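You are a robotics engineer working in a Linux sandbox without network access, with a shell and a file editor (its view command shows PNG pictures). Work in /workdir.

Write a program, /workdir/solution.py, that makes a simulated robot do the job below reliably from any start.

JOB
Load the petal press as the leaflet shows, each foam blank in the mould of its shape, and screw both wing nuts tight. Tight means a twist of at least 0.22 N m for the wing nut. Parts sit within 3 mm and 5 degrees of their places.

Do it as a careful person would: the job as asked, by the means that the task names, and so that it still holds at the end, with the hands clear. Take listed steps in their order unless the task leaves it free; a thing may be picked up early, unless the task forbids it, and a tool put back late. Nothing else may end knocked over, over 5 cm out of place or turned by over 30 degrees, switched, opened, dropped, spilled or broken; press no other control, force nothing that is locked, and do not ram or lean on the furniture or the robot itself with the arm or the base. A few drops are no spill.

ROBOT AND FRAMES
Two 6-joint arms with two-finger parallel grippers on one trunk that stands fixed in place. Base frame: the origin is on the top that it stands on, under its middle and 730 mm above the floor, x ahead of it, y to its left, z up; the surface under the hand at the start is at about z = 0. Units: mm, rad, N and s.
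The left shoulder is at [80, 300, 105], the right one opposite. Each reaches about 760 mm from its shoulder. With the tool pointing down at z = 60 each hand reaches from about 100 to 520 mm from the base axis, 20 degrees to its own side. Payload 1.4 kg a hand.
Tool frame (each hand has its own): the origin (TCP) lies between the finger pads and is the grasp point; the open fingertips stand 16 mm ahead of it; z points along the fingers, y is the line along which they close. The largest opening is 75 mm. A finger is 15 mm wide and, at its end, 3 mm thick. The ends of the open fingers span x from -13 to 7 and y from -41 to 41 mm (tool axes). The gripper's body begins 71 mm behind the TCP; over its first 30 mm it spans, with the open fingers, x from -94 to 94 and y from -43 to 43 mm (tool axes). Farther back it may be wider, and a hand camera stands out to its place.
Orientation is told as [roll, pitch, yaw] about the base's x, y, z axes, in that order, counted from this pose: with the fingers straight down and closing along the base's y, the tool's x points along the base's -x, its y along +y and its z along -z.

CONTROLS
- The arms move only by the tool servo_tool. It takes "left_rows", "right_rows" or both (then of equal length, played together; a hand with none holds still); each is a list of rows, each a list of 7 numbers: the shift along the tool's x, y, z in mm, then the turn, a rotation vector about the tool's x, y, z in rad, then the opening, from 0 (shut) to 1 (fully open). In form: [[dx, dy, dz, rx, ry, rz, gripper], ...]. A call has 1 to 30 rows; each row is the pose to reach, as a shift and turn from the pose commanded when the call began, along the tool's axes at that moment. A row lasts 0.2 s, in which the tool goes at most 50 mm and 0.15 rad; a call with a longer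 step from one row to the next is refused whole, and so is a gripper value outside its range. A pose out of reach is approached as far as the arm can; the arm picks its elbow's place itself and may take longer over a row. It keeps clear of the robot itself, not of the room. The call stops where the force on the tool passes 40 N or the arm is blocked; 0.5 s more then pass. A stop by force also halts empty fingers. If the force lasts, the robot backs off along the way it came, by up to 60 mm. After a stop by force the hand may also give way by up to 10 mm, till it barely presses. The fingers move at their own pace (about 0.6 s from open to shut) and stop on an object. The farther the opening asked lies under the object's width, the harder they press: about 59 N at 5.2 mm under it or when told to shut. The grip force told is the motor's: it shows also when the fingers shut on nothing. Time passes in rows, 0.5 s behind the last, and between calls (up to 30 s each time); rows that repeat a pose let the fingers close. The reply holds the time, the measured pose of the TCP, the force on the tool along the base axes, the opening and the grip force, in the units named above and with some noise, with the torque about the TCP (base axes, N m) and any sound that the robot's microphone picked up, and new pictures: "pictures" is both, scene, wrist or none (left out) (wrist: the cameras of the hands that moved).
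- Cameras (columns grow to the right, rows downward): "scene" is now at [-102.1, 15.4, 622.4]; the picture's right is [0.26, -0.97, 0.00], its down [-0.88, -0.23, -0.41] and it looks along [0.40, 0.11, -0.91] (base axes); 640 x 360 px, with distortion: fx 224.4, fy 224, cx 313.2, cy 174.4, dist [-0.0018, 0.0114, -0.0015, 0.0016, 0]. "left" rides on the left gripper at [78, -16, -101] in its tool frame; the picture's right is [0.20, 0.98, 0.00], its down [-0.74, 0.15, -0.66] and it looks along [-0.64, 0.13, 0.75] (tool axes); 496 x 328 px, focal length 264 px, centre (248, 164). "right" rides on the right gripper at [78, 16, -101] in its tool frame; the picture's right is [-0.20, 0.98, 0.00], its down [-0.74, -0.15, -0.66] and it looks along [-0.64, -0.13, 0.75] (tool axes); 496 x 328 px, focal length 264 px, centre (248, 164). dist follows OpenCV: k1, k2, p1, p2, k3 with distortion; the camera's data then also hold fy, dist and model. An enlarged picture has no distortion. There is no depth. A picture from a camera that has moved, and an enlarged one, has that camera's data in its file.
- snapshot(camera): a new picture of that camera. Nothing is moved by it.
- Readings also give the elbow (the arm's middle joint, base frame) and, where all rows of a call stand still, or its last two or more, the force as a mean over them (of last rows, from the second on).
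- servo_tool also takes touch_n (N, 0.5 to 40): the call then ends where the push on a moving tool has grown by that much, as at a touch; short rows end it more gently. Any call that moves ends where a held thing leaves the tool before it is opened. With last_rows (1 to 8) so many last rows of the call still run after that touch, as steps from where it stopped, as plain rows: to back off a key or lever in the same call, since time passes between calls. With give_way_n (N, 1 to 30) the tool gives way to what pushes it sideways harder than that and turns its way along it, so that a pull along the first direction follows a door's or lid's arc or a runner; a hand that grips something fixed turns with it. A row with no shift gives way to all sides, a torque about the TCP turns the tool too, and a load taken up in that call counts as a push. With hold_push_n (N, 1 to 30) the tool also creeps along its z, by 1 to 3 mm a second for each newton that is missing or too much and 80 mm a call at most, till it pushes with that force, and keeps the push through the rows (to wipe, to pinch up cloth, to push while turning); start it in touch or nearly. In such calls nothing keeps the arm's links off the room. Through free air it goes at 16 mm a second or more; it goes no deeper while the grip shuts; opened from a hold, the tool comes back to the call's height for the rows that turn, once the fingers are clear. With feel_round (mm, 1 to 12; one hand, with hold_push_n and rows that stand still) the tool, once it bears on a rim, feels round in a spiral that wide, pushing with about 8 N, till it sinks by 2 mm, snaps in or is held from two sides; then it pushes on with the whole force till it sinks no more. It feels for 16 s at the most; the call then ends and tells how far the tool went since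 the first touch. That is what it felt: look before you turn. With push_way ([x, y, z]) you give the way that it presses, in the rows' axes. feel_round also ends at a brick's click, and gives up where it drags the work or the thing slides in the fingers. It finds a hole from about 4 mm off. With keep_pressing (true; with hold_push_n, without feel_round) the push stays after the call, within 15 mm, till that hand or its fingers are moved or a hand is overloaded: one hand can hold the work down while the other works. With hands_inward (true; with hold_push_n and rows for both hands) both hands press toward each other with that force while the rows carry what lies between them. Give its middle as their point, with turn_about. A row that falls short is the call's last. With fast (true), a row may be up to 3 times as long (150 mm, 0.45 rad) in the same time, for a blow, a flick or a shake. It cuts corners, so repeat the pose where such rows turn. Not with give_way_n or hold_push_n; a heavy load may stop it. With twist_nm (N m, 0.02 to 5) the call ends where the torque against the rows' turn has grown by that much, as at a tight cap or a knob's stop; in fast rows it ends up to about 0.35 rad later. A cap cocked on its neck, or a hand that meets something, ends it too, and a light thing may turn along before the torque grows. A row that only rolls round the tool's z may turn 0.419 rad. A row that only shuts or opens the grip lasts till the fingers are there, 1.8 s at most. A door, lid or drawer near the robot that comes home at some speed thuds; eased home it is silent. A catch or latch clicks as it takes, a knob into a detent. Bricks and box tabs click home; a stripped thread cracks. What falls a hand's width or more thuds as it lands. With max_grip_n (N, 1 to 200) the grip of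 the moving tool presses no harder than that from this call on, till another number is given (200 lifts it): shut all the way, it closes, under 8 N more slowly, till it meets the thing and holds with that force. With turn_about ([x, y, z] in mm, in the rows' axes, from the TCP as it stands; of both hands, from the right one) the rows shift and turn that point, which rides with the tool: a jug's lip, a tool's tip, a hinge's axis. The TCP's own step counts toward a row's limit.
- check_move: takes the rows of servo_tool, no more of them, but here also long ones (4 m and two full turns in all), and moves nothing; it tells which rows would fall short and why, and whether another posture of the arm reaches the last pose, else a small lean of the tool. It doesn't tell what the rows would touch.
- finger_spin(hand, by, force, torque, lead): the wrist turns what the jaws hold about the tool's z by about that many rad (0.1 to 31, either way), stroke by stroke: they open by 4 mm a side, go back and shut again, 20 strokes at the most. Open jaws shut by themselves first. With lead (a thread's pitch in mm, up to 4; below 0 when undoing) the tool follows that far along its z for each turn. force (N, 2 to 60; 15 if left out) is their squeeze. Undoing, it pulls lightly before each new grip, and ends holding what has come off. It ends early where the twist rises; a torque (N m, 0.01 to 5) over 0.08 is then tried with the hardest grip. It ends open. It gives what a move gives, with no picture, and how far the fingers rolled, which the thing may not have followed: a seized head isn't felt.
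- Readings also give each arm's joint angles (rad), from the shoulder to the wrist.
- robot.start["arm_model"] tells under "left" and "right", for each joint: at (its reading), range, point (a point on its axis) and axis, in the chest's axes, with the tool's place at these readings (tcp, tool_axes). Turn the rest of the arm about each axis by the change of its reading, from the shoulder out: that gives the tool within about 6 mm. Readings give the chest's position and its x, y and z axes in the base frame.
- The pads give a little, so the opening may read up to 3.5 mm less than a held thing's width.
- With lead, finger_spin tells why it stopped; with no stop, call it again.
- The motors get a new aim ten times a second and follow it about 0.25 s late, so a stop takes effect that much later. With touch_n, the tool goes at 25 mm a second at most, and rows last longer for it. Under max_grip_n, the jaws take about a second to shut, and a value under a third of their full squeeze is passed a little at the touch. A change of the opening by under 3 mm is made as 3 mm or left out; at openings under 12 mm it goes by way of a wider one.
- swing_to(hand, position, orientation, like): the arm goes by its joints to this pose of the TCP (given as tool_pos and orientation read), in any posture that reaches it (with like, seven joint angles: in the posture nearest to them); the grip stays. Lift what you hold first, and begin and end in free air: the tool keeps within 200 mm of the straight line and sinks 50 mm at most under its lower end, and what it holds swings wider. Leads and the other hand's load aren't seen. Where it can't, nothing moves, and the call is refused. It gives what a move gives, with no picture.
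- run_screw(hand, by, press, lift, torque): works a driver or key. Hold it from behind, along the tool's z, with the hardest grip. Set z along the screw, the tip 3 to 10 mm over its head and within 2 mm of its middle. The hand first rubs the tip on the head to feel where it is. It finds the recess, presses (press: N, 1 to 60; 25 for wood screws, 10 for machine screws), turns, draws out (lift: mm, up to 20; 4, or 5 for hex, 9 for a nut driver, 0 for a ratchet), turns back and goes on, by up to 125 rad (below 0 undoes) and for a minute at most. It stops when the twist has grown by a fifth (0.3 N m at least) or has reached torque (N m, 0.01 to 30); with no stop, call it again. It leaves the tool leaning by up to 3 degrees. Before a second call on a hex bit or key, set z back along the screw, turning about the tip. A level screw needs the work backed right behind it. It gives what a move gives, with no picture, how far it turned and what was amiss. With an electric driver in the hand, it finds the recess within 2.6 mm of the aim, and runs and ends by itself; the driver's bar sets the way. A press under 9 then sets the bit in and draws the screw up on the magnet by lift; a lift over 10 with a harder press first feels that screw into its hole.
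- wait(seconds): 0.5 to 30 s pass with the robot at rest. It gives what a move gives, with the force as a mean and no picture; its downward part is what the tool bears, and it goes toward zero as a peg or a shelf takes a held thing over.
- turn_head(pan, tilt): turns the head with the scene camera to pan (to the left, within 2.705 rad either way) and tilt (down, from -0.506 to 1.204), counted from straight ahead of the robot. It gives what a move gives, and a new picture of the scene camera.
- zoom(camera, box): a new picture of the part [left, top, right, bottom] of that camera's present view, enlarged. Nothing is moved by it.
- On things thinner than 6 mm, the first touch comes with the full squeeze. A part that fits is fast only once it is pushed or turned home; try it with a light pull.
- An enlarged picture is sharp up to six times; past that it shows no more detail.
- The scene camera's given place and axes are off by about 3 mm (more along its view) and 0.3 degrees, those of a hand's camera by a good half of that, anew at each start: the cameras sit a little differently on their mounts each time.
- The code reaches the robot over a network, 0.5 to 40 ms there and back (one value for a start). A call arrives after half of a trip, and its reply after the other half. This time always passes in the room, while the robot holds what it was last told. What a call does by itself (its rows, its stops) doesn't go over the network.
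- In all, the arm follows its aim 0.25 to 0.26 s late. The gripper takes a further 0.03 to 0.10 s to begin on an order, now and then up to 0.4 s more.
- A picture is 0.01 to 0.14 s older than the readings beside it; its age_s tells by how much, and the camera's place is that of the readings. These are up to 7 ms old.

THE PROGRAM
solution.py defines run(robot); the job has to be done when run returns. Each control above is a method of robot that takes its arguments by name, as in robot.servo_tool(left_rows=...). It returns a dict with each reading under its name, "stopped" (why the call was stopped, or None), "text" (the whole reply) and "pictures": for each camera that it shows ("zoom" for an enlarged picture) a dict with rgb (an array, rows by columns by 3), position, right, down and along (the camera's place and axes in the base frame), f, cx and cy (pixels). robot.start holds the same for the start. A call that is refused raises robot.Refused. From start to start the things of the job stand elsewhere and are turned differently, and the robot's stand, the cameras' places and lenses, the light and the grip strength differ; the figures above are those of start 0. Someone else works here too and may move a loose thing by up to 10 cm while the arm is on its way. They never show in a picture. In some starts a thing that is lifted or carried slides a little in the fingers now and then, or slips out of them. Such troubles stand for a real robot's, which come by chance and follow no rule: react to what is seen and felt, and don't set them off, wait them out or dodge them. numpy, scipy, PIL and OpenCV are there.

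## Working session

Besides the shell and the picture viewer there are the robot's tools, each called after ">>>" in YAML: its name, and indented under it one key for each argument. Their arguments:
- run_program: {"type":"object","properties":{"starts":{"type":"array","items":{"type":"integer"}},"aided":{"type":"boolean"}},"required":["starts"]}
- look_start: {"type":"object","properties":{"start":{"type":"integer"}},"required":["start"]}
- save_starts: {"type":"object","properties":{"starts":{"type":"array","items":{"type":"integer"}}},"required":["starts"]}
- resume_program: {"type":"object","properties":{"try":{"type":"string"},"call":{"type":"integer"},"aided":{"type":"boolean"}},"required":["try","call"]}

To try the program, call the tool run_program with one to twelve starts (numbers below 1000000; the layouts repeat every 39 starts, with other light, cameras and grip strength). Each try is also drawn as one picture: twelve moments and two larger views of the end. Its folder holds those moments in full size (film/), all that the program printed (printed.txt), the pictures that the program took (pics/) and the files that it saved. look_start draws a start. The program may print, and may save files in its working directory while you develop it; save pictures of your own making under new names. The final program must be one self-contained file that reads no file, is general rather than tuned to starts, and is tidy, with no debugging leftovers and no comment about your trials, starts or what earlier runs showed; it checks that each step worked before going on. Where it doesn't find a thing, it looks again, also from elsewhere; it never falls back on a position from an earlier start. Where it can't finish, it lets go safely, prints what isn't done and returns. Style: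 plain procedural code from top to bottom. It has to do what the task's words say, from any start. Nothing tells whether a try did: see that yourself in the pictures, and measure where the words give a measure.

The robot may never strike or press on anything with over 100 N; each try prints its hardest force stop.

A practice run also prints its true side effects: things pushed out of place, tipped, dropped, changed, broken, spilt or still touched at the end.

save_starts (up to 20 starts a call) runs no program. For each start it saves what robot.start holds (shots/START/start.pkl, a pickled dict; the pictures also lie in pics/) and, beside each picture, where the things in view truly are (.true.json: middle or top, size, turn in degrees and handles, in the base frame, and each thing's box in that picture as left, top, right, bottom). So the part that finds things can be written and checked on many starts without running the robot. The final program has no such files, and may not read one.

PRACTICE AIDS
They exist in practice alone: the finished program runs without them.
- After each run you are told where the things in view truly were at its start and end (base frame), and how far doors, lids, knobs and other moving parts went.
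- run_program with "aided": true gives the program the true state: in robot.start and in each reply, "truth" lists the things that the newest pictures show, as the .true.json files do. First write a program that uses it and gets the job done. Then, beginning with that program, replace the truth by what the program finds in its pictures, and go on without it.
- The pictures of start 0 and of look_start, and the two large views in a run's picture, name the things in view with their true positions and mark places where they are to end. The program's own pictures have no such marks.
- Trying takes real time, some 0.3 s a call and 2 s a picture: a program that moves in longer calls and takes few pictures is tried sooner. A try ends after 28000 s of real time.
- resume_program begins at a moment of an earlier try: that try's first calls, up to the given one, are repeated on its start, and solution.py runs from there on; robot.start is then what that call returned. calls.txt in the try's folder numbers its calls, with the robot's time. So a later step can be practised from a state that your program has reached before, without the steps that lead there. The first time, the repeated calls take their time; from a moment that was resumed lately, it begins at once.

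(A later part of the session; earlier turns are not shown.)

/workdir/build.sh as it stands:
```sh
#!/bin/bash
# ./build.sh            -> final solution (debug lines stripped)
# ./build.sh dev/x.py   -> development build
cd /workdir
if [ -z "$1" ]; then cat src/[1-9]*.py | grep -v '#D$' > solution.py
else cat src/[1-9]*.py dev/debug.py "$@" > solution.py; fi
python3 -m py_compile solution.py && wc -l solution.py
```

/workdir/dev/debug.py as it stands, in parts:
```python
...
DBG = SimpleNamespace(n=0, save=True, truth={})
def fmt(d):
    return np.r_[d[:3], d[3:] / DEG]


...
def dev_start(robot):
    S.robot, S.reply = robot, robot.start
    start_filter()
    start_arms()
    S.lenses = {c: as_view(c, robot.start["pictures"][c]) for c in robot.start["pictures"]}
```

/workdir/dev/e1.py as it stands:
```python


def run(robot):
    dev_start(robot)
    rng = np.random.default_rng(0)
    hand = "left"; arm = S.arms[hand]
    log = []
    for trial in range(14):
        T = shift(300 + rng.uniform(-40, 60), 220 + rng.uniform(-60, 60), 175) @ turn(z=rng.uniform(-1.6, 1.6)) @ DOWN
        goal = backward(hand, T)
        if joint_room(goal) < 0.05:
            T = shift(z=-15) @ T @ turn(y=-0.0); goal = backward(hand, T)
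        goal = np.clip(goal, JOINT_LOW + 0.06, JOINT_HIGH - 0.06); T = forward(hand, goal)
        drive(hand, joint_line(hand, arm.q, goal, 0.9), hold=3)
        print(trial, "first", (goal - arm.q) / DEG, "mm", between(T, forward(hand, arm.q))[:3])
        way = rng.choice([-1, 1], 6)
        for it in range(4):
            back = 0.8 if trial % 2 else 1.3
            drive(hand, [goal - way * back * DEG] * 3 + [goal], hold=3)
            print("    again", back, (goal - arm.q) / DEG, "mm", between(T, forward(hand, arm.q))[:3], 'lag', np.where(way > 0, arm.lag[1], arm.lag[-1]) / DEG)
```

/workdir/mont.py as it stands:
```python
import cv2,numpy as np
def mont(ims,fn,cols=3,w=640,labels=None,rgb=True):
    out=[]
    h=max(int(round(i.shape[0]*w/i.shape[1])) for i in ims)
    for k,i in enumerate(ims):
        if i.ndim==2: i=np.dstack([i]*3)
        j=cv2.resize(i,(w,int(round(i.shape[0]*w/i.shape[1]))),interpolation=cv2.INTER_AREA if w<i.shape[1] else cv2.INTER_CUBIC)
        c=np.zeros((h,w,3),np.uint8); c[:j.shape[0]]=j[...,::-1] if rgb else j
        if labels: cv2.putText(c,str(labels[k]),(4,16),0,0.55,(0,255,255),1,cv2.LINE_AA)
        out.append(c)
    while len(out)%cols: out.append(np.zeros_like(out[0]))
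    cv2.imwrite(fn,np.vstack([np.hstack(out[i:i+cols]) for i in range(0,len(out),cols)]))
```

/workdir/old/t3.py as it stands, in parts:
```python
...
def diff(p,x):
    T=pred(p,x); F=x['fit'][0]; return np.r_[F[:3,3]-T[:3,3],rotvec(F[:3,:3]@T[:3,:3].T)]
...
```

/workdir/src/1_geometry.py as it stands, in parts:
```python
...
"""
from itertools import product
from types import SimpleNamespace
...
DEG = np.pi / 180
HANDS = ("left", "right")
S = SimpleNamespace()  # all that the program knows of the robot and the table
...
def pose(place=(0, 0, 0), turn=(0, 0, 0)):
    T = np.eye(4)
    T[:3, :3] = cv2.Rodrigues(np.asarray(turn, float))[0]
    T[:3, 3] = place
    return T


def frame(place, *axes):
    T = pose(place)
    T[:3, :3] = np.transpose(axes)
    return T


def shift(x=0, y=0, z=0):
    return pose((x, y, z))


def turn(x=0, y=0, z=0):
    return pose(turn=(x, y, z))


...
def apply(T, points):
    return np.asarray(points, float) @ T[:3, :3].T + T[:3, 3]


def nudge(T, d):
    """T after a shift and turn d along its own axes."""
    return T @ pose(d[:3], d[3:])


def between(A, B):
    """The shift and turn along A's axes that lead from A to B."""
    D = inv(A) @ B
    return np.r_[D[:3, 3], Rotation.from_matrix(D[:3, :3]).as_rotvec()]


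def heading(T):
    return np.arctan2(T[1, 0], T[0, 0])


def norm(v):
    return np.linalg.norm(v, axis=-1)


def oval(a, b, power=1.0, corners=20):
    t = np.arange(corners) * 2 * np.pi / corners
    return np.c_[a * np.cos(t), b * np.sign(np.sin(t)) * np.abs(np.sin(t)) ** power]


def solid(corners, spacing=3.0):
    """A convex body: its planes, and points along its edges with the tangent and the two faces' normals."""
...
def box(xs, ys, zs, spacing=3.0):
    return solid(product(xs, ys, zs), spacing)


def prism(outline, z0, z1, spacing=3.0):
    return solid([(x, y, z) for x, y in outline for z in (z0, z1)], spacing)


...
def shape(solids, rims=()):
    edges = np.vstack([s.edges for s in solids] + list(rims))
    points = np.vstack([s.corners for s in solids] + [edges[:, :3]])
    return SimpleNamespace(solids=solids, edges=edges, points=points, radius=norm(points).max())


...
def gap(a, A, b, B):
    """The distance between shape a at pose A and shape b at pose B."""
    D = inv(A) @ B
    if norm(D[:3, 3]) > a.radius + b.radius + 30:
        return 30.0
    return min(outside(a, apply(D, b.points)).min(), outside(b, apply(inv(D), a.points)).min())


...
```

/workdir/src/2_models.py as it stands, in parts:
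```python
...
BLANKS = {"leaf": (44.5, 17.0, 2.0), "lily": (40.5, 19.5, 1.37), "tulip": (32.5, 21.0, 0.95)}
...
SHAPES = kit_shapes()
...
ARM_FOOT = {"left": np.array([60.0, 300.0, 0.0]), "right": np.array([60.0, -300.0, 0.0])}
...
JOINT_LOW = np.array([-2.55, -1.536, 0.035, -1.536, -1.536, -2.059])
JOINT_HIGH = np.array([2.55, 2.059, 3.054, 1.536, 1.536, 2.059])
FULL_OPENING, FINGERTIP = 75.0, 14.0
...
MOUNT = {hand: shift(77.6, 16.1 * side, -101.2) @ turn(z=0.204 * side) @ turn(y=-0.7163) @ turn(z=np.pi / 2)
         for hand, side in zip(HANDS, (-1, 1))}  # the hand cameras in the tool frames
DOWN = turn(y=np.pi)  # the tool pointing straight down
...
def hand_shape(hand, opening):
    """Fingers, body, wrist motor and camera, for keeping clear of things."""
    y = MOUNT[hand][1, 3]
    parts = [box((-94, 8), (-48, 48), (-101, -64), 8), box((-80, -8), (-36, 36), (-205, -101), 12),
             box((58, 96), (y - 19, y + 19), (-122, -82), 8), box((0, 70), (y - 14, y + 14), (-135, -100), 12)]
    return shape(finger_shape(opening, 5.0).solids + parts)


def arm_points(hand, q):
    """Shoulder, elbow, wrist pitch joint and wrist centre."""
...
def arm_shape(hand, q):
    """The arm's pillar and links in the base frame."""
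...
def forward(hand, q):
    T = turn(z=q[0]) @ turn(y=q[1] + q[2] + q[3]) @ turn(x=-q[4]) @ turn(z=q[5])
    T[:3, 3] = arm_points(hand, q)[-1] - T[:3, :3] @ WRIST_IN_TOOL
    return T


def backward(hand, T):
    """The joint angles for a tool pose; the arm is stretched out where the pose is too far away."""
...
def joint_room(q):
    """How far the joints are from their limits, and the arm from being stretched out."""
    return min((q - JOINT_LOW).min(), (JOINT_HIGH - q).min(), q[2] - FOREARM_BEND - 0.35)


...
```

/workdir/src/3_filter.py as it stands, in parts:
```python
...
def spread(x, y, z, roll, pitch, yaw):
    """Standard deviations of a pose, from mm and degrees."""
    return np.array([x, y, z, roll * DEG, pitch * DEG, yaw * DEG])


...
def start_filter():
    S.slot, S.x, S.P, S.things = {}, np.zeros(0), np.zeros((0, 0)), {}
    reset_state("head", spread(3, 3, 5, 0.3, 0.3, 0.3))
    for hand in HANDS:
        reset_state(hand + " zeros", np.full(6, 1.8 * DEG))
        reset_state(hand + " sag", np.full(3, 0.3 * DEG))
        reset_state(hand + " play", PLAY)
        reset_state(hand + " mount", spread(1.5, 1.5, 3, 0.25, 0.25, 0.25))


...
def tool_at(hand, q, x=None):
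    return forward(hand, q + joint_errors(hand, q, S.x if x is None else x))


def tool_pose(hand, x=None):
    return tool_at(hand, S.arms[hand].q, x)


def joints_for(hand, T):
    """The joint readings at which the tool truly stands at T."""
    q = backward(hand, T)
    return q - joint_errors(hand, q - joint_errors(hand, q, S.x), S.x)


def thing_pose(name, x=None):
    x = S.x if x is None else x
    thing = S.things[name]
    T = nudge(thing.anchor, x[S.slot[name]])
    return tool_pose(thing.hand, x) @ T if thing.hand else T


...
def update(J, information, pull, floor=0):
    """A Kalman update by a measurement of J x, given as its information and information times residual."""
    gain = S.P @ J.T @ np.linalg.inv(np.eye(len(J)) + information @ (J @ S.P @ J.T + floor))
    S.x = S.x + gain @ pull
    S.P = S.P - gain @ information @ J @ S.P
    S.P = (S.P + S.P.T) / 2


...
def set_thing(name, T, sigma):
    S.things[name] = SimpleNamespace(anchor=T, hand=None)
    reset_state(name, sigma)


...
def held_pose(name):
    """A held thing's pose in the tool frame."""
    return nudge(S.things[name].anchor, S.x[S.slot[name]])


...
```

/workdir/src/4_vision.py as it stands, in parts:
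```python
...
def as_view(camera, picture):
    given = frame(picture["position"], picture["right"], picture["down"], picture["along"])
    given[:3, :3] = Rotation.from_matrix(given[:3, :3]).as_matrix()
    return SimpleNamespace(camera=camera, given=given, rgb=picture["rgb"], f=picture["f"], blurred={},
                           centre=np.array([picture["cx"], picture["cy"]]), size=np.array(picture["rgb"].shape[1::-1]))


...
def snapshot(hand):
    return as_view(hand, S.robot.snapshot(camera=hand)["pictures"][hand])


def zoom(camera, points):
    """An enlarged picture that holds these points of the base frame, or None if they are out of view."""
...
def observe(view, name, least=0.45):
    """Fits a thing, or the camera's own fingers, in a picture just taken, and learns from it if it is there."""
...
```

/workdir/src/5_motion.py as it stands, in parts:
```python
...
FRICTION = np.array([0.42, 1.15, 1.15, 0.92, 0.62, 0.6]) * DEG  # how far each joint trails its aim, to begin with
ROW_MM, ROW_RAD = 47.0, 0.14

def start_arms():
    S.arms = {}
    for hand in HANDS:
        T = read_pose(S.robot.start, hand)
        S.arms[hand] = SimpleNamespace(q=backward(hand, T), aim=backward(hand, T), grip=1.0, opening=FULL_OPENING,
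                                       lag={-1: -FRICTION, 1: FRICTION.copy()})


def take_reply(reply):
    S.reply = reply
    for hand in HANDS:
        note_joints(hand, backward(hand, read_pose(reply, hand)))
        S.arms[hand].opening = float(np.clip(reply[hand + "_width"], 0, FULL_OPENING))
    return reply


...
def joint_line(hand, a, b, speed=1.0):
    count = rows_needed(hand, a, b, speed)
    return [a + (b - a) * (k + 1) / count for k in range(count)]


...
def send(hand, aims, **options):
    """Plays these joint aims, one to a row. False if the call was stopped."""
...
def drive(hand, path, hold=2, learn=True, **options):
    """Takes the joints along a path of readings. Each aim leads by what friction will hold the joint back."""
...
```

```bash
cd /workdir; sed -i 's/^from itertools import product/from functools import lru_cache\nfrom itertools import product/' src/1_geometry.py; python3 -m pyflakes --version; python3 -c "import pylint" ; cat > dev/lint.py <<'E'
import ast,builtins,symtable,sys
src=open('/workdir/solution.py').read()
top=symtable.symtable(src,'s','exec')
defined={s.get_name() for s in top.get_symbols() if s.is_assigned() or s.is_imported() or s.is_namespace()}|set(dir(builtins))
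used=set()
def walk(t):
    for s in t.get_symbols():
        if s.is_referenced() and (s.is_global() or t is top):
            used.add(s.get_name())
            if s.get_name() not in defined: print('UNDEFINED',s.get_name(),'in',t.get_name())
    for c in t.get_children(): walk(c)
walk(top)
if len(sys.argv)>1: print('unused:',sorted(defined-used-set(dir(builtins))))
E
sed -i 's|^python3 -m py_compile solution.py.*|python3 dev/lint.py; wc -l solution.py|' build.sh; ./build.sh dev/e1.py
```

```text
719 solution.py
python3.13: No module named pyflakes
Traceback (most recent call last):
  File "<string>", line 1, in <module>
    import pylint
ModuleNotFoundError: No module named 'pylint'
```

>>> run_program:
  starts: [5]
  aided: true

```text
start 5: the program ran to its end; ended at 164 s after 74 calls; force stops 0; side effects: none; picture: runs/011_start5/film.png
truly, at the start (base frame, mm): press base middle [402.0, 188.0, 59.0], turned 120.0 degrees; petal mould middle [364.0, 551.0, 12.0], turned -93.0 degrees; leaf blank middle [354.0, 389.0, 16.0], turned -93.0 degrees; mould cover middle [526.0, -174.0, 12.0], turned -169.0 degrees; petal mould middle [508.0, 588.0, 12.0], turned -68.0 degrees; lily blank middle [459.0, 383.0, 16.0], turned -93.0 degrees; mould cover middle [353.0, -195.0, 12.0], turned 57.0 degrees; petal mould middle [208.0, 572.0, 12.0], turned -93.0 degrees; tulip blank middle [250.0, 395.0, 16.0], turned -93.0 degrees; mould cover middle [202.0, -201.0, 11.0], turned -101.0 degrees; clamp bar middle [440.0, 5.0, 13.0], turned 0.0 degrees; washer middle [315.0, 35.0, 15.0], turned 90.0 degrees; washer middle [315.0, -27.0, 15.0], turned 90.0 degrees; wing nut middle [142.0, 45.0, 9.0], turned 57.0 degrees; wing nut middle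 [91.0, -64.0, 9.0], turned 168.0 degrees; parts board middle [360.0, 489.0, 7.0], turned -93.0 degrees
truly, at the end (base frame, mm): press base middle [402.0, 188.0, 59.0], turned 120.0 degrees; petal mould middle [364.0, 551.0, 12.0], turned -93.0 degrees; leaf blank middle [354.0, 389.0, 16.0], turned -93.0 degrees; mould cover middle [526.0, -174.0, 12.0], turned -169.0 degrees; petal mould middle [508.0, 588.0, 12.0], turned -68.0 degrees; lily blank middle [459.0, 383.0, 16.0], turned -93.0 degrees; mould cover middle [353.0, -195.0, 12.0], turned 57.0 degrees; petal mould middle [208.0, 572.0, 12.0], turned -93.0 degrees; tulip blank middle [250.0, 395.0, 16.0], turned -93.0 degrees; mould cover middle [202.0, -201.0, 11.0], turned -101.0 degrees; clamp bar middle [440.0, 5.0, 13.0], turned 0.0 degrees; washer middle [315.0, 35.0, 15.0], turned 90.0 degrees; washer middle [315.0, -27.0, 15.0], turned 90.0 degrees; wing nut middle [142.0, 45.0, 9.0], turned 57.0 degrees; wing nut middle [91.0, -64.0, 9.0], turned 168.0 degrees; parts board middle [375.0, -95.0, 7.0], turned -90.0 degrees
1  0.31 -0.21]
    again 0.8 [-0.23  0.14 -0.27  0.13  0.   -0.  ] mm [0.2  1.15 0.5 ] lag [ 0.27  0.94  0.67 -0.61  0.31 -0.22]
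    again 0.8 [ 0.32 -0.34  0.43 -0.29  0.35  0.03] mm [ 0.1  -2.58 -0.4 ] lag [ 0.49  0.71  0.97 -0.81  0.56 -0.2 ]
    again 0.8 [ 0.04 -0.02 -0.26  0.05 -0.17  0.03] mm [0.59 0.48 1.1 ] lag [ 0.52  0.69  0.79 -0.78  0.44 -0.17]
10 first [ 0.33 -0.4  -0.29  0.13  0.27  0.2 ] mm [-1.6  -1.83  3.  ]
    again 1.3 [-0.23 -0.43  0.45  0.06  0.08 -0.19] mm [-1.04  2.25  0.2 ] lag [ 0.29  0.47  0.91 -0.74  0.49  0.53]
    again 1.3 [ 0.19  0.36 -0.06 -0.13  0.16  0.23] mm [-0.15 -1.86 -1.3 ] lag [ 0.42  0.72  0.86 -0.83  0.6   0.69]
    again 1.3 [ 0.19  0.04 -0.04 -0.25 -0.07  0.22] mm [ 0.35 -1.41 -0.2 ] lag [ 0.56  0.75  0.84 -1.    0.55  0.84]
    again 1.3 [ 0.07 -0.12 -0.53  0.85 -0.21 -0.01] mm [-1.12  1.4   2.9 ] lag [ 0.61  0.66  0.47 -0.58  0.4   0.84]
11 first [-0.23 -0.09  0.29 -0.25  0.17 -0.08] mm [ 0.05  0.47 -0.9 ]
    again 0.8 [ 0.35  0.2  -0.06 -0.   -0.08  0.04] mm [ 0.06 -1.19 -0.5 ] lag [ 0.69 -0.89  0.63  0.44  0.35  0.88]
    again 0.8 [-0.19 -0.05  0.55 -0.09 -0.01  0.02] mm [-1.4   1.14 -1.9 ] lag [ 0.56 -0.92  1.01  0.38  0.34  0.9 ]
    again 0.8 [-0.31 -0.48  0.35  0.05  0.28 -0.39] mm [-1.72  1.17  0.5 ] lag [ 0.34 -1.26  1.26  0.41  0.53  0.63]
    again 0.8 [-0.07  0.07 -0.43  0.11  0.05 -0.32] mm [1.18 0.06 1.4 ] lag [ 0.29 -1.21  0.96  0.49  0.57  0.4 ]
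12 first [ 0.1   0.05  0.3   0.12  0.08 -0.17] mm [-1.46 -0.65 -1.2 ]
    again 1.3 [ 0.53  0.46 -0.51  0.33 -0.14  0.66] mm [ 1.14 -2.25  0.3 ] lag [ 0.23 -0.9   0.54  0.72 -0.81  0.86]
    again 1.3 [-0.35 -0.15  0.26 -0.14  0.4  -0.1 ] mm [-0.56  0.35 -0.5 ] lag [-0.02 -1.    0.72  0.62 -0.52  0.79]
    again 1.3 [ 0.35 -0.07 -0.02  0.06 -0.29  0.36] mm [-0.16 -0.95  0.4 ] lag [ 0.22 -1.05  0.71  0.66 -0.72  1.04]
    again 1.3 [-0.22 -0.36  0.74 -0.21 -0.01 -0.2 ] mm [-2.26  0.95 -1.4 ] lag [ 0.07 -1.3   1.13  0.52 -0.73  0.9 ]
13 first [-0.35  0.01  0.39  0.17  0.02 -0.22] mm [-2.79 -0.74 -1.54]
    again 0.8 [0.49 0.01 0.02 0.04 0.03 0.21] mm [ 2.27 -1.59 -0.16] lag [ 0.17 -1.29 -1.07  0.67 -0.71  1.1 ]
    again 0.8 [-0.04 -0.08  0.11  0.12  0.14 -0.02] mm [-0.37 -0.92 -0.05] lag [ 0.14 -1.35 -0.99  0.75 -0.61  1.08]
    again 0.8 [-0.03  0.52 -0.28 -0.17 -0.18 -0.07] mm [ 0.63  2.23 -1.47] lag [ 0.12 -0.99 -1.19  0.63 -0.74  1.03]
    again 0.8 [-0.12  0.55 -1.    0.49  0.08 -0.45] mm [0.72 2.18 1.33] lag [ 0.03 -0.6  -1.61  0.98 -0.68  0.71]
```

```bash
cd /workdir; cat > dev/e2.py <<'E'


def run(robot):
    dev_start(robot)
    rng = np.random.default_rng(1)
    hand = "left"; arm = S.arms[hand]
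    goal = backward(hand, shift(340, 220, 150) @ turn(z=0.4) @ DOWN)
    drive(hand, joint_line(hand, arm.q, goal, 0.9), hold=3)
    log = []
    for trial in range(260):
        mode = trial % 2
        on = rng.random(6) < 0.4
        way = np.where(np.abs(goal - arm.q) > 0.5 * DEG, np.sign(goal - arm.q), rng.choice([-1, 1], 6))
        amp = FRICTION + rng.uniform(-0.2, 1.3, 6) * DEG
        q0 = arm.q.copy()
        rest = q0 + on * way * np.maximum(amp - FRICTION - 0.4 * DEG, 0) * 0.5
        send(hand, [q0 + on * way * amp] * (1 + mode) + [rest] * 2)
        log.append((mode, on, way, amp / DEG, (arm.q - q0) / DEG))
    pickle.dump(log, open("out.pkl", "wb"))
E
./build.sh dev/e2.py
```

```text
718 solution.py
```

>>> run_program:
  starts: [5,6]
  aided: true

```text
start 5: the program ran to its end; ended at 319 s after 261 calls; force stops 0; side effects: none; picture: runs/012_start5/film.png
truly, at the start (base frame, mm): press base middle [402.0, 188.0, 59.0], turned 120.0 degrees; petal mould middle [364.0, 551.0, 12.0], turned -93.0 degrees; leaf blank middle [354.0, 389.0, 16.0], turned -93.0 degrees; mould cover middle [526.0, -174.0, 12.0], turned -169.0 degrees; petal mould middle [508.0, 588.0, 12.0], turned -68.0 degrees; lily blank middle [459.0, 383.0, 16.0], turned -93.0 degrees; mould cover middle [353.0, -195.0, 12.0], turned 57.0 degrees; petal mould middle [208.0, 572.0, 12.0], turned -93.0 degrees; tulip blank middle [250.0, 395.0, 16.0], turned -93.0 degrees; mould cover middle [202.0, -201.0, 11.0], turned -101.0 degrees; clamp bar middle [440.0, 5.0, 13.0], turned 0.0 degrees; washer middle [315.0, 35.0, 15.0], turned 90.0 degrees; washer middle [315.0, -27.0, 15.0], turned 90.0 degrees; wing nut middle [142.0, 45.0, 9.0], turned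 57.0 degrees; wing nut middle [91.0, -64.0, 9.0], turned 168.0 degrees; parts board middle [360.0, 489.0, 7.0], turned -93.0 degrees
truly, at the end (base frame, mm): press base middle [402.0, 188.0, 59.0], turned 120.0 degrees; petal mould middle [364.0, 551.0, 12.0], turned -93.0 degrees; leaf blank middle [354.0, 389.0, 16.0], turned -93.0 degrees; mould cover middle [526.0, -174.0, 12.0], turned -169.0 degrees; petal mould middle [508.0, 588.0, 12.0], turned -68.0 degrees; lily blank middle [459.0, 383.0, 16.0], turned -93.0 degrees; mould cover middle [353.0, -195.0, 12.0], turned 57.0 degrees; petal mould middle [208.0, 572.0, 12.0], turned -93.0 degrees; tulip blank middle [250.0, 395.0, 16.0], turned -93.0 degrees; mould cover middle [202.0, -201.0, 11.0], turned -101.0 degrees; clamp bar middle [440.0, 5.0, 13.0], turned 0.0 degrees; washer middle [315.0, 35.0, 15.0], turned 90.0 degrees; washer middle [315.0, -27.0, 15.0], turned 90.0 degrees; wing nut middle [142.0, 45.0, 9.0], turned 57.0 degrees; wing nut middle [91.0, -64.0, 9.0], turned 168.0 degrees; parts board middle [375.0, -95.0, 7.0], turned -90.0 degrees

start 6: the program ran to its end; ended at 321 s after 261 calls; force stops 0; side effects: none; picture: runs/012_start6/film.png
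truly, at the start (base frame, mm): press base middle [317.0, 214.0, 59.0], turned 173.0 degrees; petal mould middle [359.0, 550.0, 12.0], turned -99.0 degrees; leaf blank middle [375.0, 385.0, 16.0], turned -90.0 degrees; mould cover middle [506.0, -212.0, 12.0], turned -96.0 degrees; petal mould middle [544.0, 520.0, 11.0], turned -3.0 degrees; lily blank middle [480.0, 385.0, 16.0], turned -90.0 degrees; mould cover middle [364.0, -141.0, 12.0], turned 105.0 degrees; petal mould middle [205.0, 590.0, 11.0], turned -146.0 degrees; tulip blank middle [270.0, 385.0, 16.0], turned -90.0 degrees; mould cover middle [198.0, -51.0, 11.0], turned -159.0 degrees; clamp bar middle [437.0, 99.0, 7.0], turned -1.0 degrees; washer middle [315.0, 35.0, 15.0], turned 90.0 degrees; washer middle [315.0, -27.0, 15.0], turned 90.0 degrees; wing nut middle [59.0, -96.0, 9.0], turned -56.0 degrees; wing nut middle [240.0, 72.0, 8.0], turned 111.0 degrees; parts board middle [375.0, 485.0, 7.0], turned -90.0 degrees
truly, at the end (base frame, mm): press base middle [317.0, 214.0, 59.0], turned 173.0 degrees; petal mould middle [359.0, 550.0, 12.0], turned -99.0 degrees; leaf blank middle [375.0, 385.0, 16.0], turned -90.0 degrees; mould cover middle [506.0, -212.0, 12.0], turned -96.0 degrees; petal mould middle [544.0, 520.0, 11.0], turned -3.0 degrees; lily blank middle [480.0, 385.0, 16.0], turned -90.0 degrees; mould cover middle [364.0, -141.0, 12.0], turned 105.0 degrees; petal mould middle [205.0, 590.0, 11.0], turned -146.0 degrees; tulip blank middle [270.0, 385.0, 16.0], turned -90.0 degrees; mould cover middle [198.0, -51.0, 11.0], turned -159.0 degrees; clamp bar middle [437.0, 99.0, 7.0], turned -1.0 degrees; washer middle [315.0, 35.0, 15.0], turned 90.0 degrees; washer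 middle [315.0, -27.0, 15.0], turned 90.0 degrees; wing nut middle [59.0, -96.0, 9.0], turned -56.0 degrees; wing nut middle [240.0, 72.0, 8.0], turned 111.0 degrees; parts board middle [375.0, -95.0, 7.0], turned -90.0 degrees
```

```bash
cd /workdir; python3 -c "import matplotlib; print(matplotlib.__version__)"; ls runs | tail -3
```

```text
011_start5
012_start5
012_start6Traceback (most recent call last):
  File "<string>", line 1, in <module>
    import matplotlib; print(matplotlib.__version__)
    ^^^^^^^^^^^^^^^^^
ModuleNotFoundError: No module named 'matplotlib'
```

```bash
cd /workdir; cat > dev/plot.py <<'E'
import cv2,numpy as np
def scatter(series,xr,yr,title='',size=(300,220),lines=False):
    W,H=size; im=np.full((H,W,3),255,np.uint8)
    X=lambda x:int((x-xr[0])/(xr[1]-xr[0])*(W-1)); Y=lambda y:int((1-(y-yr[0])/(yr[1]-yr[0]))*(H-1))
    for t in np.linspace(*xr,6): cv2.line(im,(X(t),0),(X(t),H),(225,)*3); cv2.putText(im,f'{t:.3g}',(X(t)+1,H-3),0,.35,(0,0,0))
    for t in np.linspace(*yr,6): cv2.line(im,(0,Y(t)),(W,Y(t)),(225,)*3); cv2.putText(im,f'{t:.3g}',(1,Y(t)+10),0,.35,(0,0,0))
    for (xs,ys),c in zip(series,[(255,0,0),(0,0,255),(0,150,0),(200,120,0),(160,0,160),(0,160,160)]):
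        P=[(X(x),Y(y)) for x,y in zip(xs,ys)]
        for p in P: cv2.circle(im,p,2,c,-1)
        if lines: cv2.polylines(im,[np.array(P)],False,c)
    cv2.putText(im,title,(40,14),0,.45,(0,0,0)); cv2.rectangle(im,(0,0),(W-1,H-1),(0,0,0)); return im
E
python3 - <<'E'
import pickle,sys,numpy as np
sys.path.insert(0,'/workdir/dev'); sys.path.insert(0,'/workdir')
from plot import scatter
from mont import mont
ims=[]
for s in (5,6):
    L=pickle.load(open(f'/workdir/runs/012_start{s}/out.pkl','rb'))
    mode=np.array([l[0] for l in L]); on,way,amp,dq=[np.array([l[k] for l in L]) for k in (1,2,3,4)]
    print('off std',[dq[~on[:,j],j].std().round(3) for j in range(6)])
    for j in range(6):
        ser=[(amp[k,j],(dq*way)[k,j]) for m in(0,1) for w in(1,-1) for k in [on[:,j]&(mode==m)&(way[:,j]==w)]]
        ims.append(scatter(ser,(0,2.5),(-.25,2.25),f's{s} J{j+1}'))
mont(ims,'/workdir/pics/a.png',cols=6,w=300)
E
```

```text
off std [np.float64(0.081), np.float64(0.049), np.float64(0.06), np.float64(0.063), np.float64(0.051), np.float64(0.051)]
off std [np.float64(0.078), np.float64(0.052), np.float64(0.068), np.float64(0.07), np.float64(0.048), np.float64(0.055)]
```

View /workdir/pics/a.png

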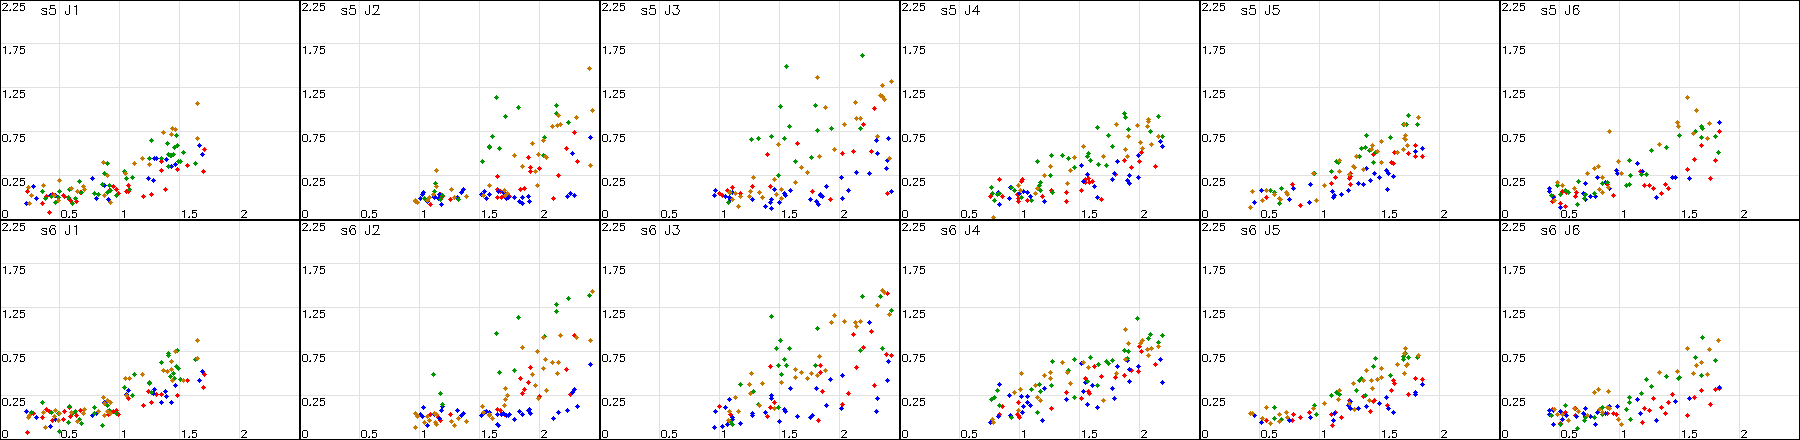

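```bash
cd /workdir; cat >> src/5_motion.py <<'E'
def pulse(hand, change):
    """Shifts joints by fractions of a degree: a short push beyond their friction, then an aim at rest."""
    arm = S.arms[hand]
    start, way = arm.q, np.sign(change)
    middle = start + (arm.lag[-1] + arm.lag[1]) / 2
    push = np.abs(change) / 0.6 + (arm.lag[1] - arm.lag[-1]) / 2 + arm.boost
    done = send(hand, [middle + way * push] + [middle + change] * 2)
    arm.boost = np.clip(arm.boost + 0.6 * way * (start + change - arm.q), -0.3 * DEG, 1.2 * DEG)
    return done


def align(hand, goal, point, tolerance, tries=14):
    """Brings the tool to its goal within a tolerance at a point that it carries, along the base's axes.
    Each try moves only the joints that promise the least error. Gives what is left, in tolerances."""
    arm = S.arms[hand]

    def error(q):
        T = tool_at(hand, q)
        turned = Rotation.from_matrix(T[:3, :3] @ goal[:3, :3].T).as_rotvec()
        return np.r_[apply(T, point) - apply(goal, point), turned] / tolerance

    for _ in range(tries):
        e = error(arm.q)
        if norm(e) < 1:
            break
        J = np.transpose([(error(arm.q + 1e-5 * d) - e) / 1e-5 for d in np.eye(6)])
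        options = []
        for chosen in list(product((0, 1), repeat=6))[1:]:
            change = -np.linalg.lstsq(J * chosen, e, rcond=None)[0] * chosen
            scatter = np.minimum(JOINT_SCATTER + 0.2 * np.abs(change), 0.35 * DEG) * chosen
            beyond = np.maximum(1.5 * DEG - joint_room(arm.q + change), 0) / DEG
            options.append((norm(e + J @ change) ** 2 + 0.5 * (norm(J.T) ** 2) @ scatter ** 2 + 20 * beyond, change))
        change = min(options, key=lambda option: option[0])[1]
        if not (pulse(hand, change) if np.abs(change).max() < 0.7 * DEG else drive(hand, [arm.q + change])):
            break
    print("   align", _, fmt(error(arm.q) * tolerance))  #D
    return norm(error(arm.q))


def straight(hand, goal, step=12.0, **options):
    """Moves the tool along a straight line, step mm to a row."""
    start = tool_pose(hand)
    d = between(start, goal)
    count = max(1, int(np.ceil(max(norm(d[:3]) / step, norm(d[3:]) / 0.1))))
    path = [joints_for(hand, nudge(start, d * (k + 1) / count)) for k in range(count)]
    return drive(hand, [np.clip(q, JOINT_LOW, JOINT_HIGH) for q in path], **options)


# ---------------------------------------------------------------- keeping clear

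PARKED = np.array([0, -0.7, 0.9, 1.2, 0, 0])  # leaning back, out of the head camera's view
MAST = shape([prism(oval(32, 32, corners=8), 0, 600, 30), prism(oval(58, 58, corners=8), 0, 25, 15)])
PILLAR = shape([prism(oval(52, 52, corners=8), 0, 150, 20), box((-36, 34), (-100, 100), (0, 8), 15)])
LEAFLET = shape([solid([(x, y, z) for x, z in ((500, 0), (900, 0), (900, 300), (715, 300)) for y in (-300, 500)], 40)])


def placed(body, T):
    points = apply(T, body.points)
    return SimpleNamespace(body=body, T=T, low=points.min(axis=0), high=points.max(axis=0))


def obstacles(hand, *ignored):
    """What this hand has to keep clear of."""
    other = HANDS[hand == "left"]
    found = [(SHAPES[name], thing_pose(name)) for name, thing in S.things.items() if name not in ignored and thing.hand != hand]
    found += [(MAST, pose())] + [(PILLAR, pose(foot)) for foot in ARM_FOOT.values()] + S.pedestals
    found += [(hand_shape(other, FULL_OPENING), tool_pose(other)), (arm_shape(other, S.arms[other].q), pose())]
    return [placed(*item) for item in found + ([] if "leaflet" in ignored else [(LEAFLET, pose())])]


def room(body, T, world):
    """The distance of a shape from the nearest obstacle, 30 mm at the most."""
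    it = placed(body, T)
    return min([30.0] + [gap(body, T, o.body, o.T) for o in world if np.maximum(o.low - it.high, it.low - o.high).max() < 30])


def carried(hand):
    return next((name for name, thing in S.things.items() if thing.hand == hand), None)


def clearance(hand, q, world):
    """The distance of the hand, its wrist and its load from the obstacles and the table."""
    T, name = tool_at(hand, q), carried(hand)
    bodies = [(hand_shape(hand, round(S.arms[hand].opening)), T)] + ([(SHAPES[name], T @ held_pose(name))] if name else [])
    bodies += [(WRIST, pose(point)) for point in arm_points(hand, q)[2:]]
    return min(min(room(body, B, world), apply(B, body.points)[:, 2].min() - 6) for body, B in bodies)


def leaning_joints(hand, T, most=90):
    """The joints for a tool pose, with the tool leaning outward as far as is needed to reach it."""
    outward = np.arctan2(*(T[:3, 3] - ARM_FOOT[hand])[1::-1])
    for lean in np.arange(0, most + 1, 4) * DEG:
        q = joints_for(hand, pose(T[:3, 3], lean * np.array([np.sin(outward), -np.cos(outward), 0])) @ frame((0, 0, 0), *T[:3, :3].T))
        if joint_room(q) > 2 * DEG:
            return q
    return None


def travel(hand, goal, hold=2, ignored=()):
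    """Goes to these joint readings by the lowest way that keeps clear of everything."""
    start, world = S.arms[hand].q, obstacles(hand, *ignored)
    at_start, at_goal = clearance(hand, start, world), clearance(hand, goal, world)

    def raised(q, height):
        T = tool_at(hand, q)
        higher = leaning_joints(hand, shift(z=height - T[2, 3]) @ T) if T[2, 3] < height else None
        return [] if higher is None else [higher]

    def margin(stops):
        fine = [q for a, b in zip([start] + stops, stops) for q in joint_line(hand, a, b, 0.4)]
        places = np.array([forward(hand, q)[:3, 3] for q in [start] + fine])
        gone = np.cumsum(norm(np.diff(places, axis=0)))
        wanted = np.minimum(np.minimum(at_start + 0.2 * gone, at_goal + 0.2 * (gone[-1] - gone)), 28) - 3
        return min(clearance(hand, q, world) - w for q, w in zip(fine, wanted))

    best = (-np.inf, [goal])
    for height in (0, 110, 160, 210, 260, 330):
        stops = raised(start, height) + raised(goal, height) + [goal]
        best = max(best, (margin(stops), stops), key=lambda option: option[0])
        if best[0] >= 0:
            break
    print(f"   travel {hand} h={height} margin={best[0]:.0f} ends {at_start:.0f} {at_goal:.0f}")  #D
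    path = [q for a, b in zip([start] + best[1], best[1]) for q in joint_line(hand, a, b, 0.9) + [b]]
    return drive(hand, path[:-1], hold)


E
python3 - <<'E'
p='/workdir/src/5_motion.py'; s=open(p).read()
s=s.replace('''ROW_MM, ROW_RAD''','''JOINT_SCATTER = np.array([0.1, 0.3, 0.3, 0.12, 0.08, 0.1]) * DEG  # how far a small step of each may miss
ROW_MM, ROW_RAD''',1)
s=s.replace("lag={-1: -FRICTION, 1: FRICTION.copy()})","lag={-1: -FRICTION, 1: FRICTION.copy()}, boost=np.full(6, 0.25 * DEG))")
s=s.replace("PILLAR = shape(","WRIST = shape([prism(oval(42, 42, corners=8), -42, 42, 30)])\nPILLAR = shape(")
open(p,'w').write(s)
p='/workdir/src/3_filter.py'; s=open(p).read()
s=s.replace("S.slot, S.x, S.P, S.things = {}, np.zeros(0), np.zeros((0, 0)), {}","S.slot, S.x, S.P, S.things, S.pedestals = {}, np.zeros(0), np.zeros((0, 0)), {}, []")
open(p,'w').write(s)
E
cat > src/7_handling.py <<'E'
# ---------------------------------------------------------------- looking with the hands

def look(hand, *names):
    """Takes a picture with a hand's camera and fits these things in it. True if the first one is there."""
    view = snapshot(hand)
    return [observe(view, name) for name in names][0]


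def viewpoints(hand, target, distance):
    """The postures in which a hand's camera has the target in front of it, clear of the fingers."""
    world, found = obstacles(hand), []
    outward = np.arctan2(*(target - ARM_FOOT[hand])[1::-1])
    ahead = apply(MOUNT[hand], np.array([0, -0.22, 0.975]) * distance)
    for roll, lean, side in product((0, -40, 40, -80, 80), (0, -20, 20, 40, 60), (0, -20, 20)):
        T = pose(target, (0, 0, outward)) @ turn(y=-lean * DEG) @ turn(x=side * DEG) @ turn(z=roll * DEG) @ DOWN @ pose(-ahead)
        q = joints_for(hand, T)
        if joint_room(q) > 4 * DEG and clearance(hand, q, world) > 28:
            found.append(q)
    return found


def calibrate(hand, name, count):
    """Learns an arm's errors by looking at a thing from postures that differ as much as they can."""
    centre = apply(thing_pose(name), SHAPES[name].points.mean(axis=0))
    postures = [q for distance in (220, 280) for q in viewpoints(hand, centre, distance)]
    used, seen = [], 0
    while postures and seen < count and len(used) < 2 * count:
        if used:
            postures.sort(key=lambda q: min(norm((q - u) * (2, 2, 2, 1, 2, 1)) for u in used))
        else:
            postures.sort(key=lambda q: abs(q[5]) + abs(q[4]) + abs(q[1:4].sum() - 2.8), reverse=True)
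        used.append(postures.pop())
        travel(hand, used[-1], hold=3)
        view = snapshot(hand)
        if len(used) <= 2:
            observe(view, "fingers")
        seen += observe(view, name)
    return seen > 0


E
cat >> dev/debug.py <<'E'


def truth_things(robot, noise=1.0):
    """Things from the practice truth, as a survey would give them."""
    rng = np.random.default_rng(0)
    seen = {}
    for t in DBG.all_truth:
        seen[(t["name"], tuple(t["centre"]))] = t
    L = list(seen.values())
    def of(n, key): return sorted([t for t in L if t["name"] == n], key=key)
    named = {"base": of("press base", lambda t: 0)[0], "bar": of("clamp bar", lambda t: 0)[0]}
    for n in BLANKS:
        if of(n + " blank", lambda t: 0): named[n] = of(n + " blank", lambda t: 0)[0]
    named.update(zip(("teal mould", "blue mould", "orange mould"), of("petal mould", lambda t: t["centre"][0])))
    named.update(zip(("teal cover", "orange cover", "blue cover"), of("mould cover", lambda t: t["centre"][0])))
    named.update(zip(("washer 1", "washer 2"), of("washer", lambda t: -t["centre"][1])))
    named.update(zip(("nut 1", "nut 2"), of("wing nut", lambda t: -t["centre"][1])))
    DBG.named = named
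    for n, t in named.items():
        T = pose(t["centre"], (0, 0, t["yaw"] * DEG))
        sig = spread(2, 2, 2, 4, 4, 2)
        if n.startswith("nut"):
            T = T @ turn(x=np.pi / 2) @ shift(z=-11); sig = spread(2, 2, 2, 3, 5, 12)
        else:
            T = T @ shift(z=-t["size"][2] / 2)
        if n == "base": sig = spread(2, 2, 0.2, 0.05, 0.05, 1)
        set_thing(n, T, sig)


def gather_truth(reply):
    DBG.all_truth = getattr(DBG, "all_truth", []) + list(reply.get("truth") or [])


def show_truth(reply, *words):
    for t in reply.get("truth") or []:
        if any(w in t["name"] for w in words):
            print("   TRUTH", {k: v for k, v in t.items() if k not in ("box", "size")})


def show_state(hand):
    sd = np.sqrt(np.diag(S.P))
    for key in (hand + " zeros", hand + " sag"):
        print("  ", key, S.x[S.slot[key]] / DEG, "+-", sd[S.slot[key]] / DEG)
    for key in (hand + " mount", "head"):
        print("  ", key, fmt(S.x[S.slot[key]]), "+-", fmt(sd[S.slot[key]]))


def show_thing(name):
    T = thing_pose(name); sd = np.sqrt(np.diag(S.P))[S.slot[name]]
    print("   THING", name, T[:3, 3], "yaw", round(heading(T) / DEG, 1), "z-axis", T[:3, 2], "+-", fmt(sd))
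E
cat > dev/e3.py <<'E'


def run(robot):
    dev_start(robot)
    gather_truth(robot.start)
    for hand in HANDS:
        travel(hand, PARKED)
    r = take_reply(robot.turn_head(pan=0.15, tilt=1.05))
    gather_truth(r)
    S.lenses["scene"] = as_view("scene", r["pictures"]["scene"])
    truth_things(robot)
    for n in S.things:
        observe(zoom("scene", apply(thing_pose(n), SHAPES[n].points)), n)
        show_thing(n); print("        ", DBG.named[n])
    t = time.process_time()
    calibrate("left", "base", 6)
    print("cpu", time.process_time() - t)
    show_state("left"); show_thing("base")
    travel("left", PARKED)
    calibrate("right", "orange cover", 4)
    show_state("right"); show_thing("orange cover")
E
./build.sh dev/e3.py
```

```text
938 solution.py
```

>>> run_program:
  starts: [6]
  aided: true

```text
start 6: the program ran to its end; ended at 144 s after 88 calls; force stops 0; side effects: none; picture: runs/013_start6/film.png
truly, at the start (base frame, mm): press base middle [317.0, 214.0, 59.0], turned 173.0 degrees; petal mould middle [359.0, 550.0, 12.0], turned -99.0 degrees; leaf blank middle [375.0, 385.0, 16.0], turned -90.0 degrees; mould cover middle [506.0, -212.0, 12.0], turned -96.0 degrees; petal mould middle [544.0, 520.0, 11.0], turned -3.0 degrees; lily blank middle [480.0, 385.0, 16.0], turned -90.0 degrees; mould cover middle [364.0, -141.0, 12.0], turned 105.0 degrees; petal mould middle [205.0, 590.0, 11.0], turned -146.0 degrees; tulip blank middle [270.0, 385.0, 16.0], turned -90.0 degrees; mould cover middle [198.0, -51.0, 11.0], turned -159.0 degrees; clamp bar middle [437.0, 99.0, 7.0], turned -1.0 degrees; washer middle [315.0, 35.0, 15.0], turned 90.0 degrees; washer middle [315.0, -27.0, 15.0], turned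 90.0 degrees; wing nut middle [59.0, -96.0, 9.0], turned -56.0 degrees; wing nut middle [240.0, 72.0, 8.0], turned 111.0 degrees; parts board middle [375.0, 485.0, 7.0], turned -90.0 degrees
truly, at the end (base frame, mm): press base middle [302.0, 240.0, 59.0], turned -175.0 degrees; petal mould middle [359.0, 550.0, 12.0], turned -99.0 degrees; leaf blank middle [375.0, 385.0, 16.0], turned -90.0 degrees; mould cover middle [506.0, -212.0, 12.0], turned -96.0 degrees; petal mould middle [544.0, 520.0, 11.0], turned -3.0 degrees; lily blank middle [480.0, 385.0, 16.0], turned -90.0 degrees; mould cover middle [364.0, -141.0, 12.0], turned 105.0 degrees; tulip blank middle [270.0, 385.0, 16.0], turned -90.0 degrees; mould cover middle [198.0, -51.0, 11.0], turned -159.0 degrees; clamp bar middle [437.0, 99.0, 7.0], turned -1.0 degrees; washer middle [315.0, 35.0, 15.0], turned 90.0 degrees; washer middle [315.0, -27.0, 15.0], turned 90.0 degrees; wing nut middle [59.0, -96.0, 9.0], turned -56.0 degrees; wing nut middle [240.0, 72.0, 8.0], turned 111.0 degrees; parts board middle [375.0, -95.0, 7.0], turned -90.0 degrees; leaflet middle [646.0, 162.0, 133.0], turned -90.0 degrees
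vel left h=160 margin=5 ends 22 30
   fit#25 left base: not in view
   travel left h=210 margin=5 ends 30 30
   fit#26 left base: q=0.69 n=187 chi=61.0 d=[ 2.39  7.42  3.56  0.75  0.16 -0.91]
   travel left h=210 margin=5 ends 22 30
   fit#27 left base: not in view
   travel left h=210 margin=5 ends 9 30
   fit#28 left base: not in view
   travel left h=260 margin=5 ends 12 30
   fit#29 left base: q=0.16 n=24 chi=0.1 d=[ 0.31 -0.08 -0.19 -0.   -0.04 -0.  ]
cpu 4.211423529
   left zeros [ 1.16  1.69 -1.53  2.97 -2.06 -0.84] +- [0.18 0.34 0.37 0.24 0.2  0.26]
   left sag [0.06 0.04 0.07] +- [0.29 0.27 0.25]
   left mount [ 1.12 -0.98 -1.34  0.04  0.05 -0.09] +- [0.45 0.31 0.25 0.12 0.16 0.13]
   head [ 1.27  0.35 -9.49 -0.51  0.09  0.13] +- [1.38 1.59 0.71 0.11 0.09 0.1 ]
   THING base [318.33 214.79  -0.03] yaw 173.1 z-axis [-0. -0.  1.] +- [0.56 0.57 0.2  0.05 0.05 0.14]
   travel left h=0 margin=1 ends -6 30
   travel right h=260 margin=5 ends 30 30
   fit#30 right fingers: q=0.44 n=332 chi=0.7 d=[-0.6   0.27  0.86  0.04  0.1   0.14]
   fit#31 right orange cover: q=0.52 n=121 chi=7.5 d=[-65.45  12.85 -12.96   1.36   5.14  -4.13]
   travel right h=330 margin=-40 ends 14 30
   fit#32 right fingers: q=0.46 n=332 chi=0.8 d=[-0.93  0.55  0.86  0.05 -0.08  0.09]
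   fit#33 right orange cover: q=0.40 n=137 chi=0.4 d=[-0.27 -0.32  1.1  -0.22  0.12 -0.24]
   travel right h=330 margin=-43 ends 30 30
   fit#34 right orange cover: q=0.18 n=125 chi=3.3 d=[ 0.05 -0.45  4.93 -0.27 -0.95 -0.17]
   travel right h=330 margin=-33 ends -21 30
   fit#35 right orange cover: not in view
   travel right h=330 margin=-28 ends -17 30
   fit#36 right orange cover: not in view
   travel right h=0 margin=5 ends 30 30
   fit#37 right orange cover: q=0.66 n=216 chi=26.5 d=[10.83 -8.05 39.16 -2.23 -0.19  1.39]
   travel right h=210 margin=3 ends 30 30
   fit#38 right orange cover: q=0.41 n=85 chi=7.6 d=[-0.17  2.49 -7.24  0.97  0.46  0.51]
   travel right h=0 margin=5 ends 30 30
   fit#39 right orange cover: q=0.49 n=151 chi=6.7 d=[ 3.97 -0.47 -1.42 -0.02  0.25  0.49]
   right zeros [-0.44 -0.06  4.53 -6.83  0.03 -4.29] +- [0.31 0.61 0.67 0.46 0.37 0.39]
   right sag [-0.11  0.27 -0.51] +- [0.23 0.29 0.26]
   right mount [-0.85  0.43 -1.01  0.28  0.23 -0.06] +- [0.46 0.39 0.26 0.16 0.17 0.13]
   head [ 1.43  0.12 -9.4  -0.51  0.08  0.08] +- [1.35 1.56 0.69 0.11 0.09 0.09]
   THING orange cover [ 364.62 -142.93    6.33] yaw 104.4 z-axis [0.   0.01 1.  ] +- [0.63 0.84 1.02 0.27 0.26 0.21]
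```

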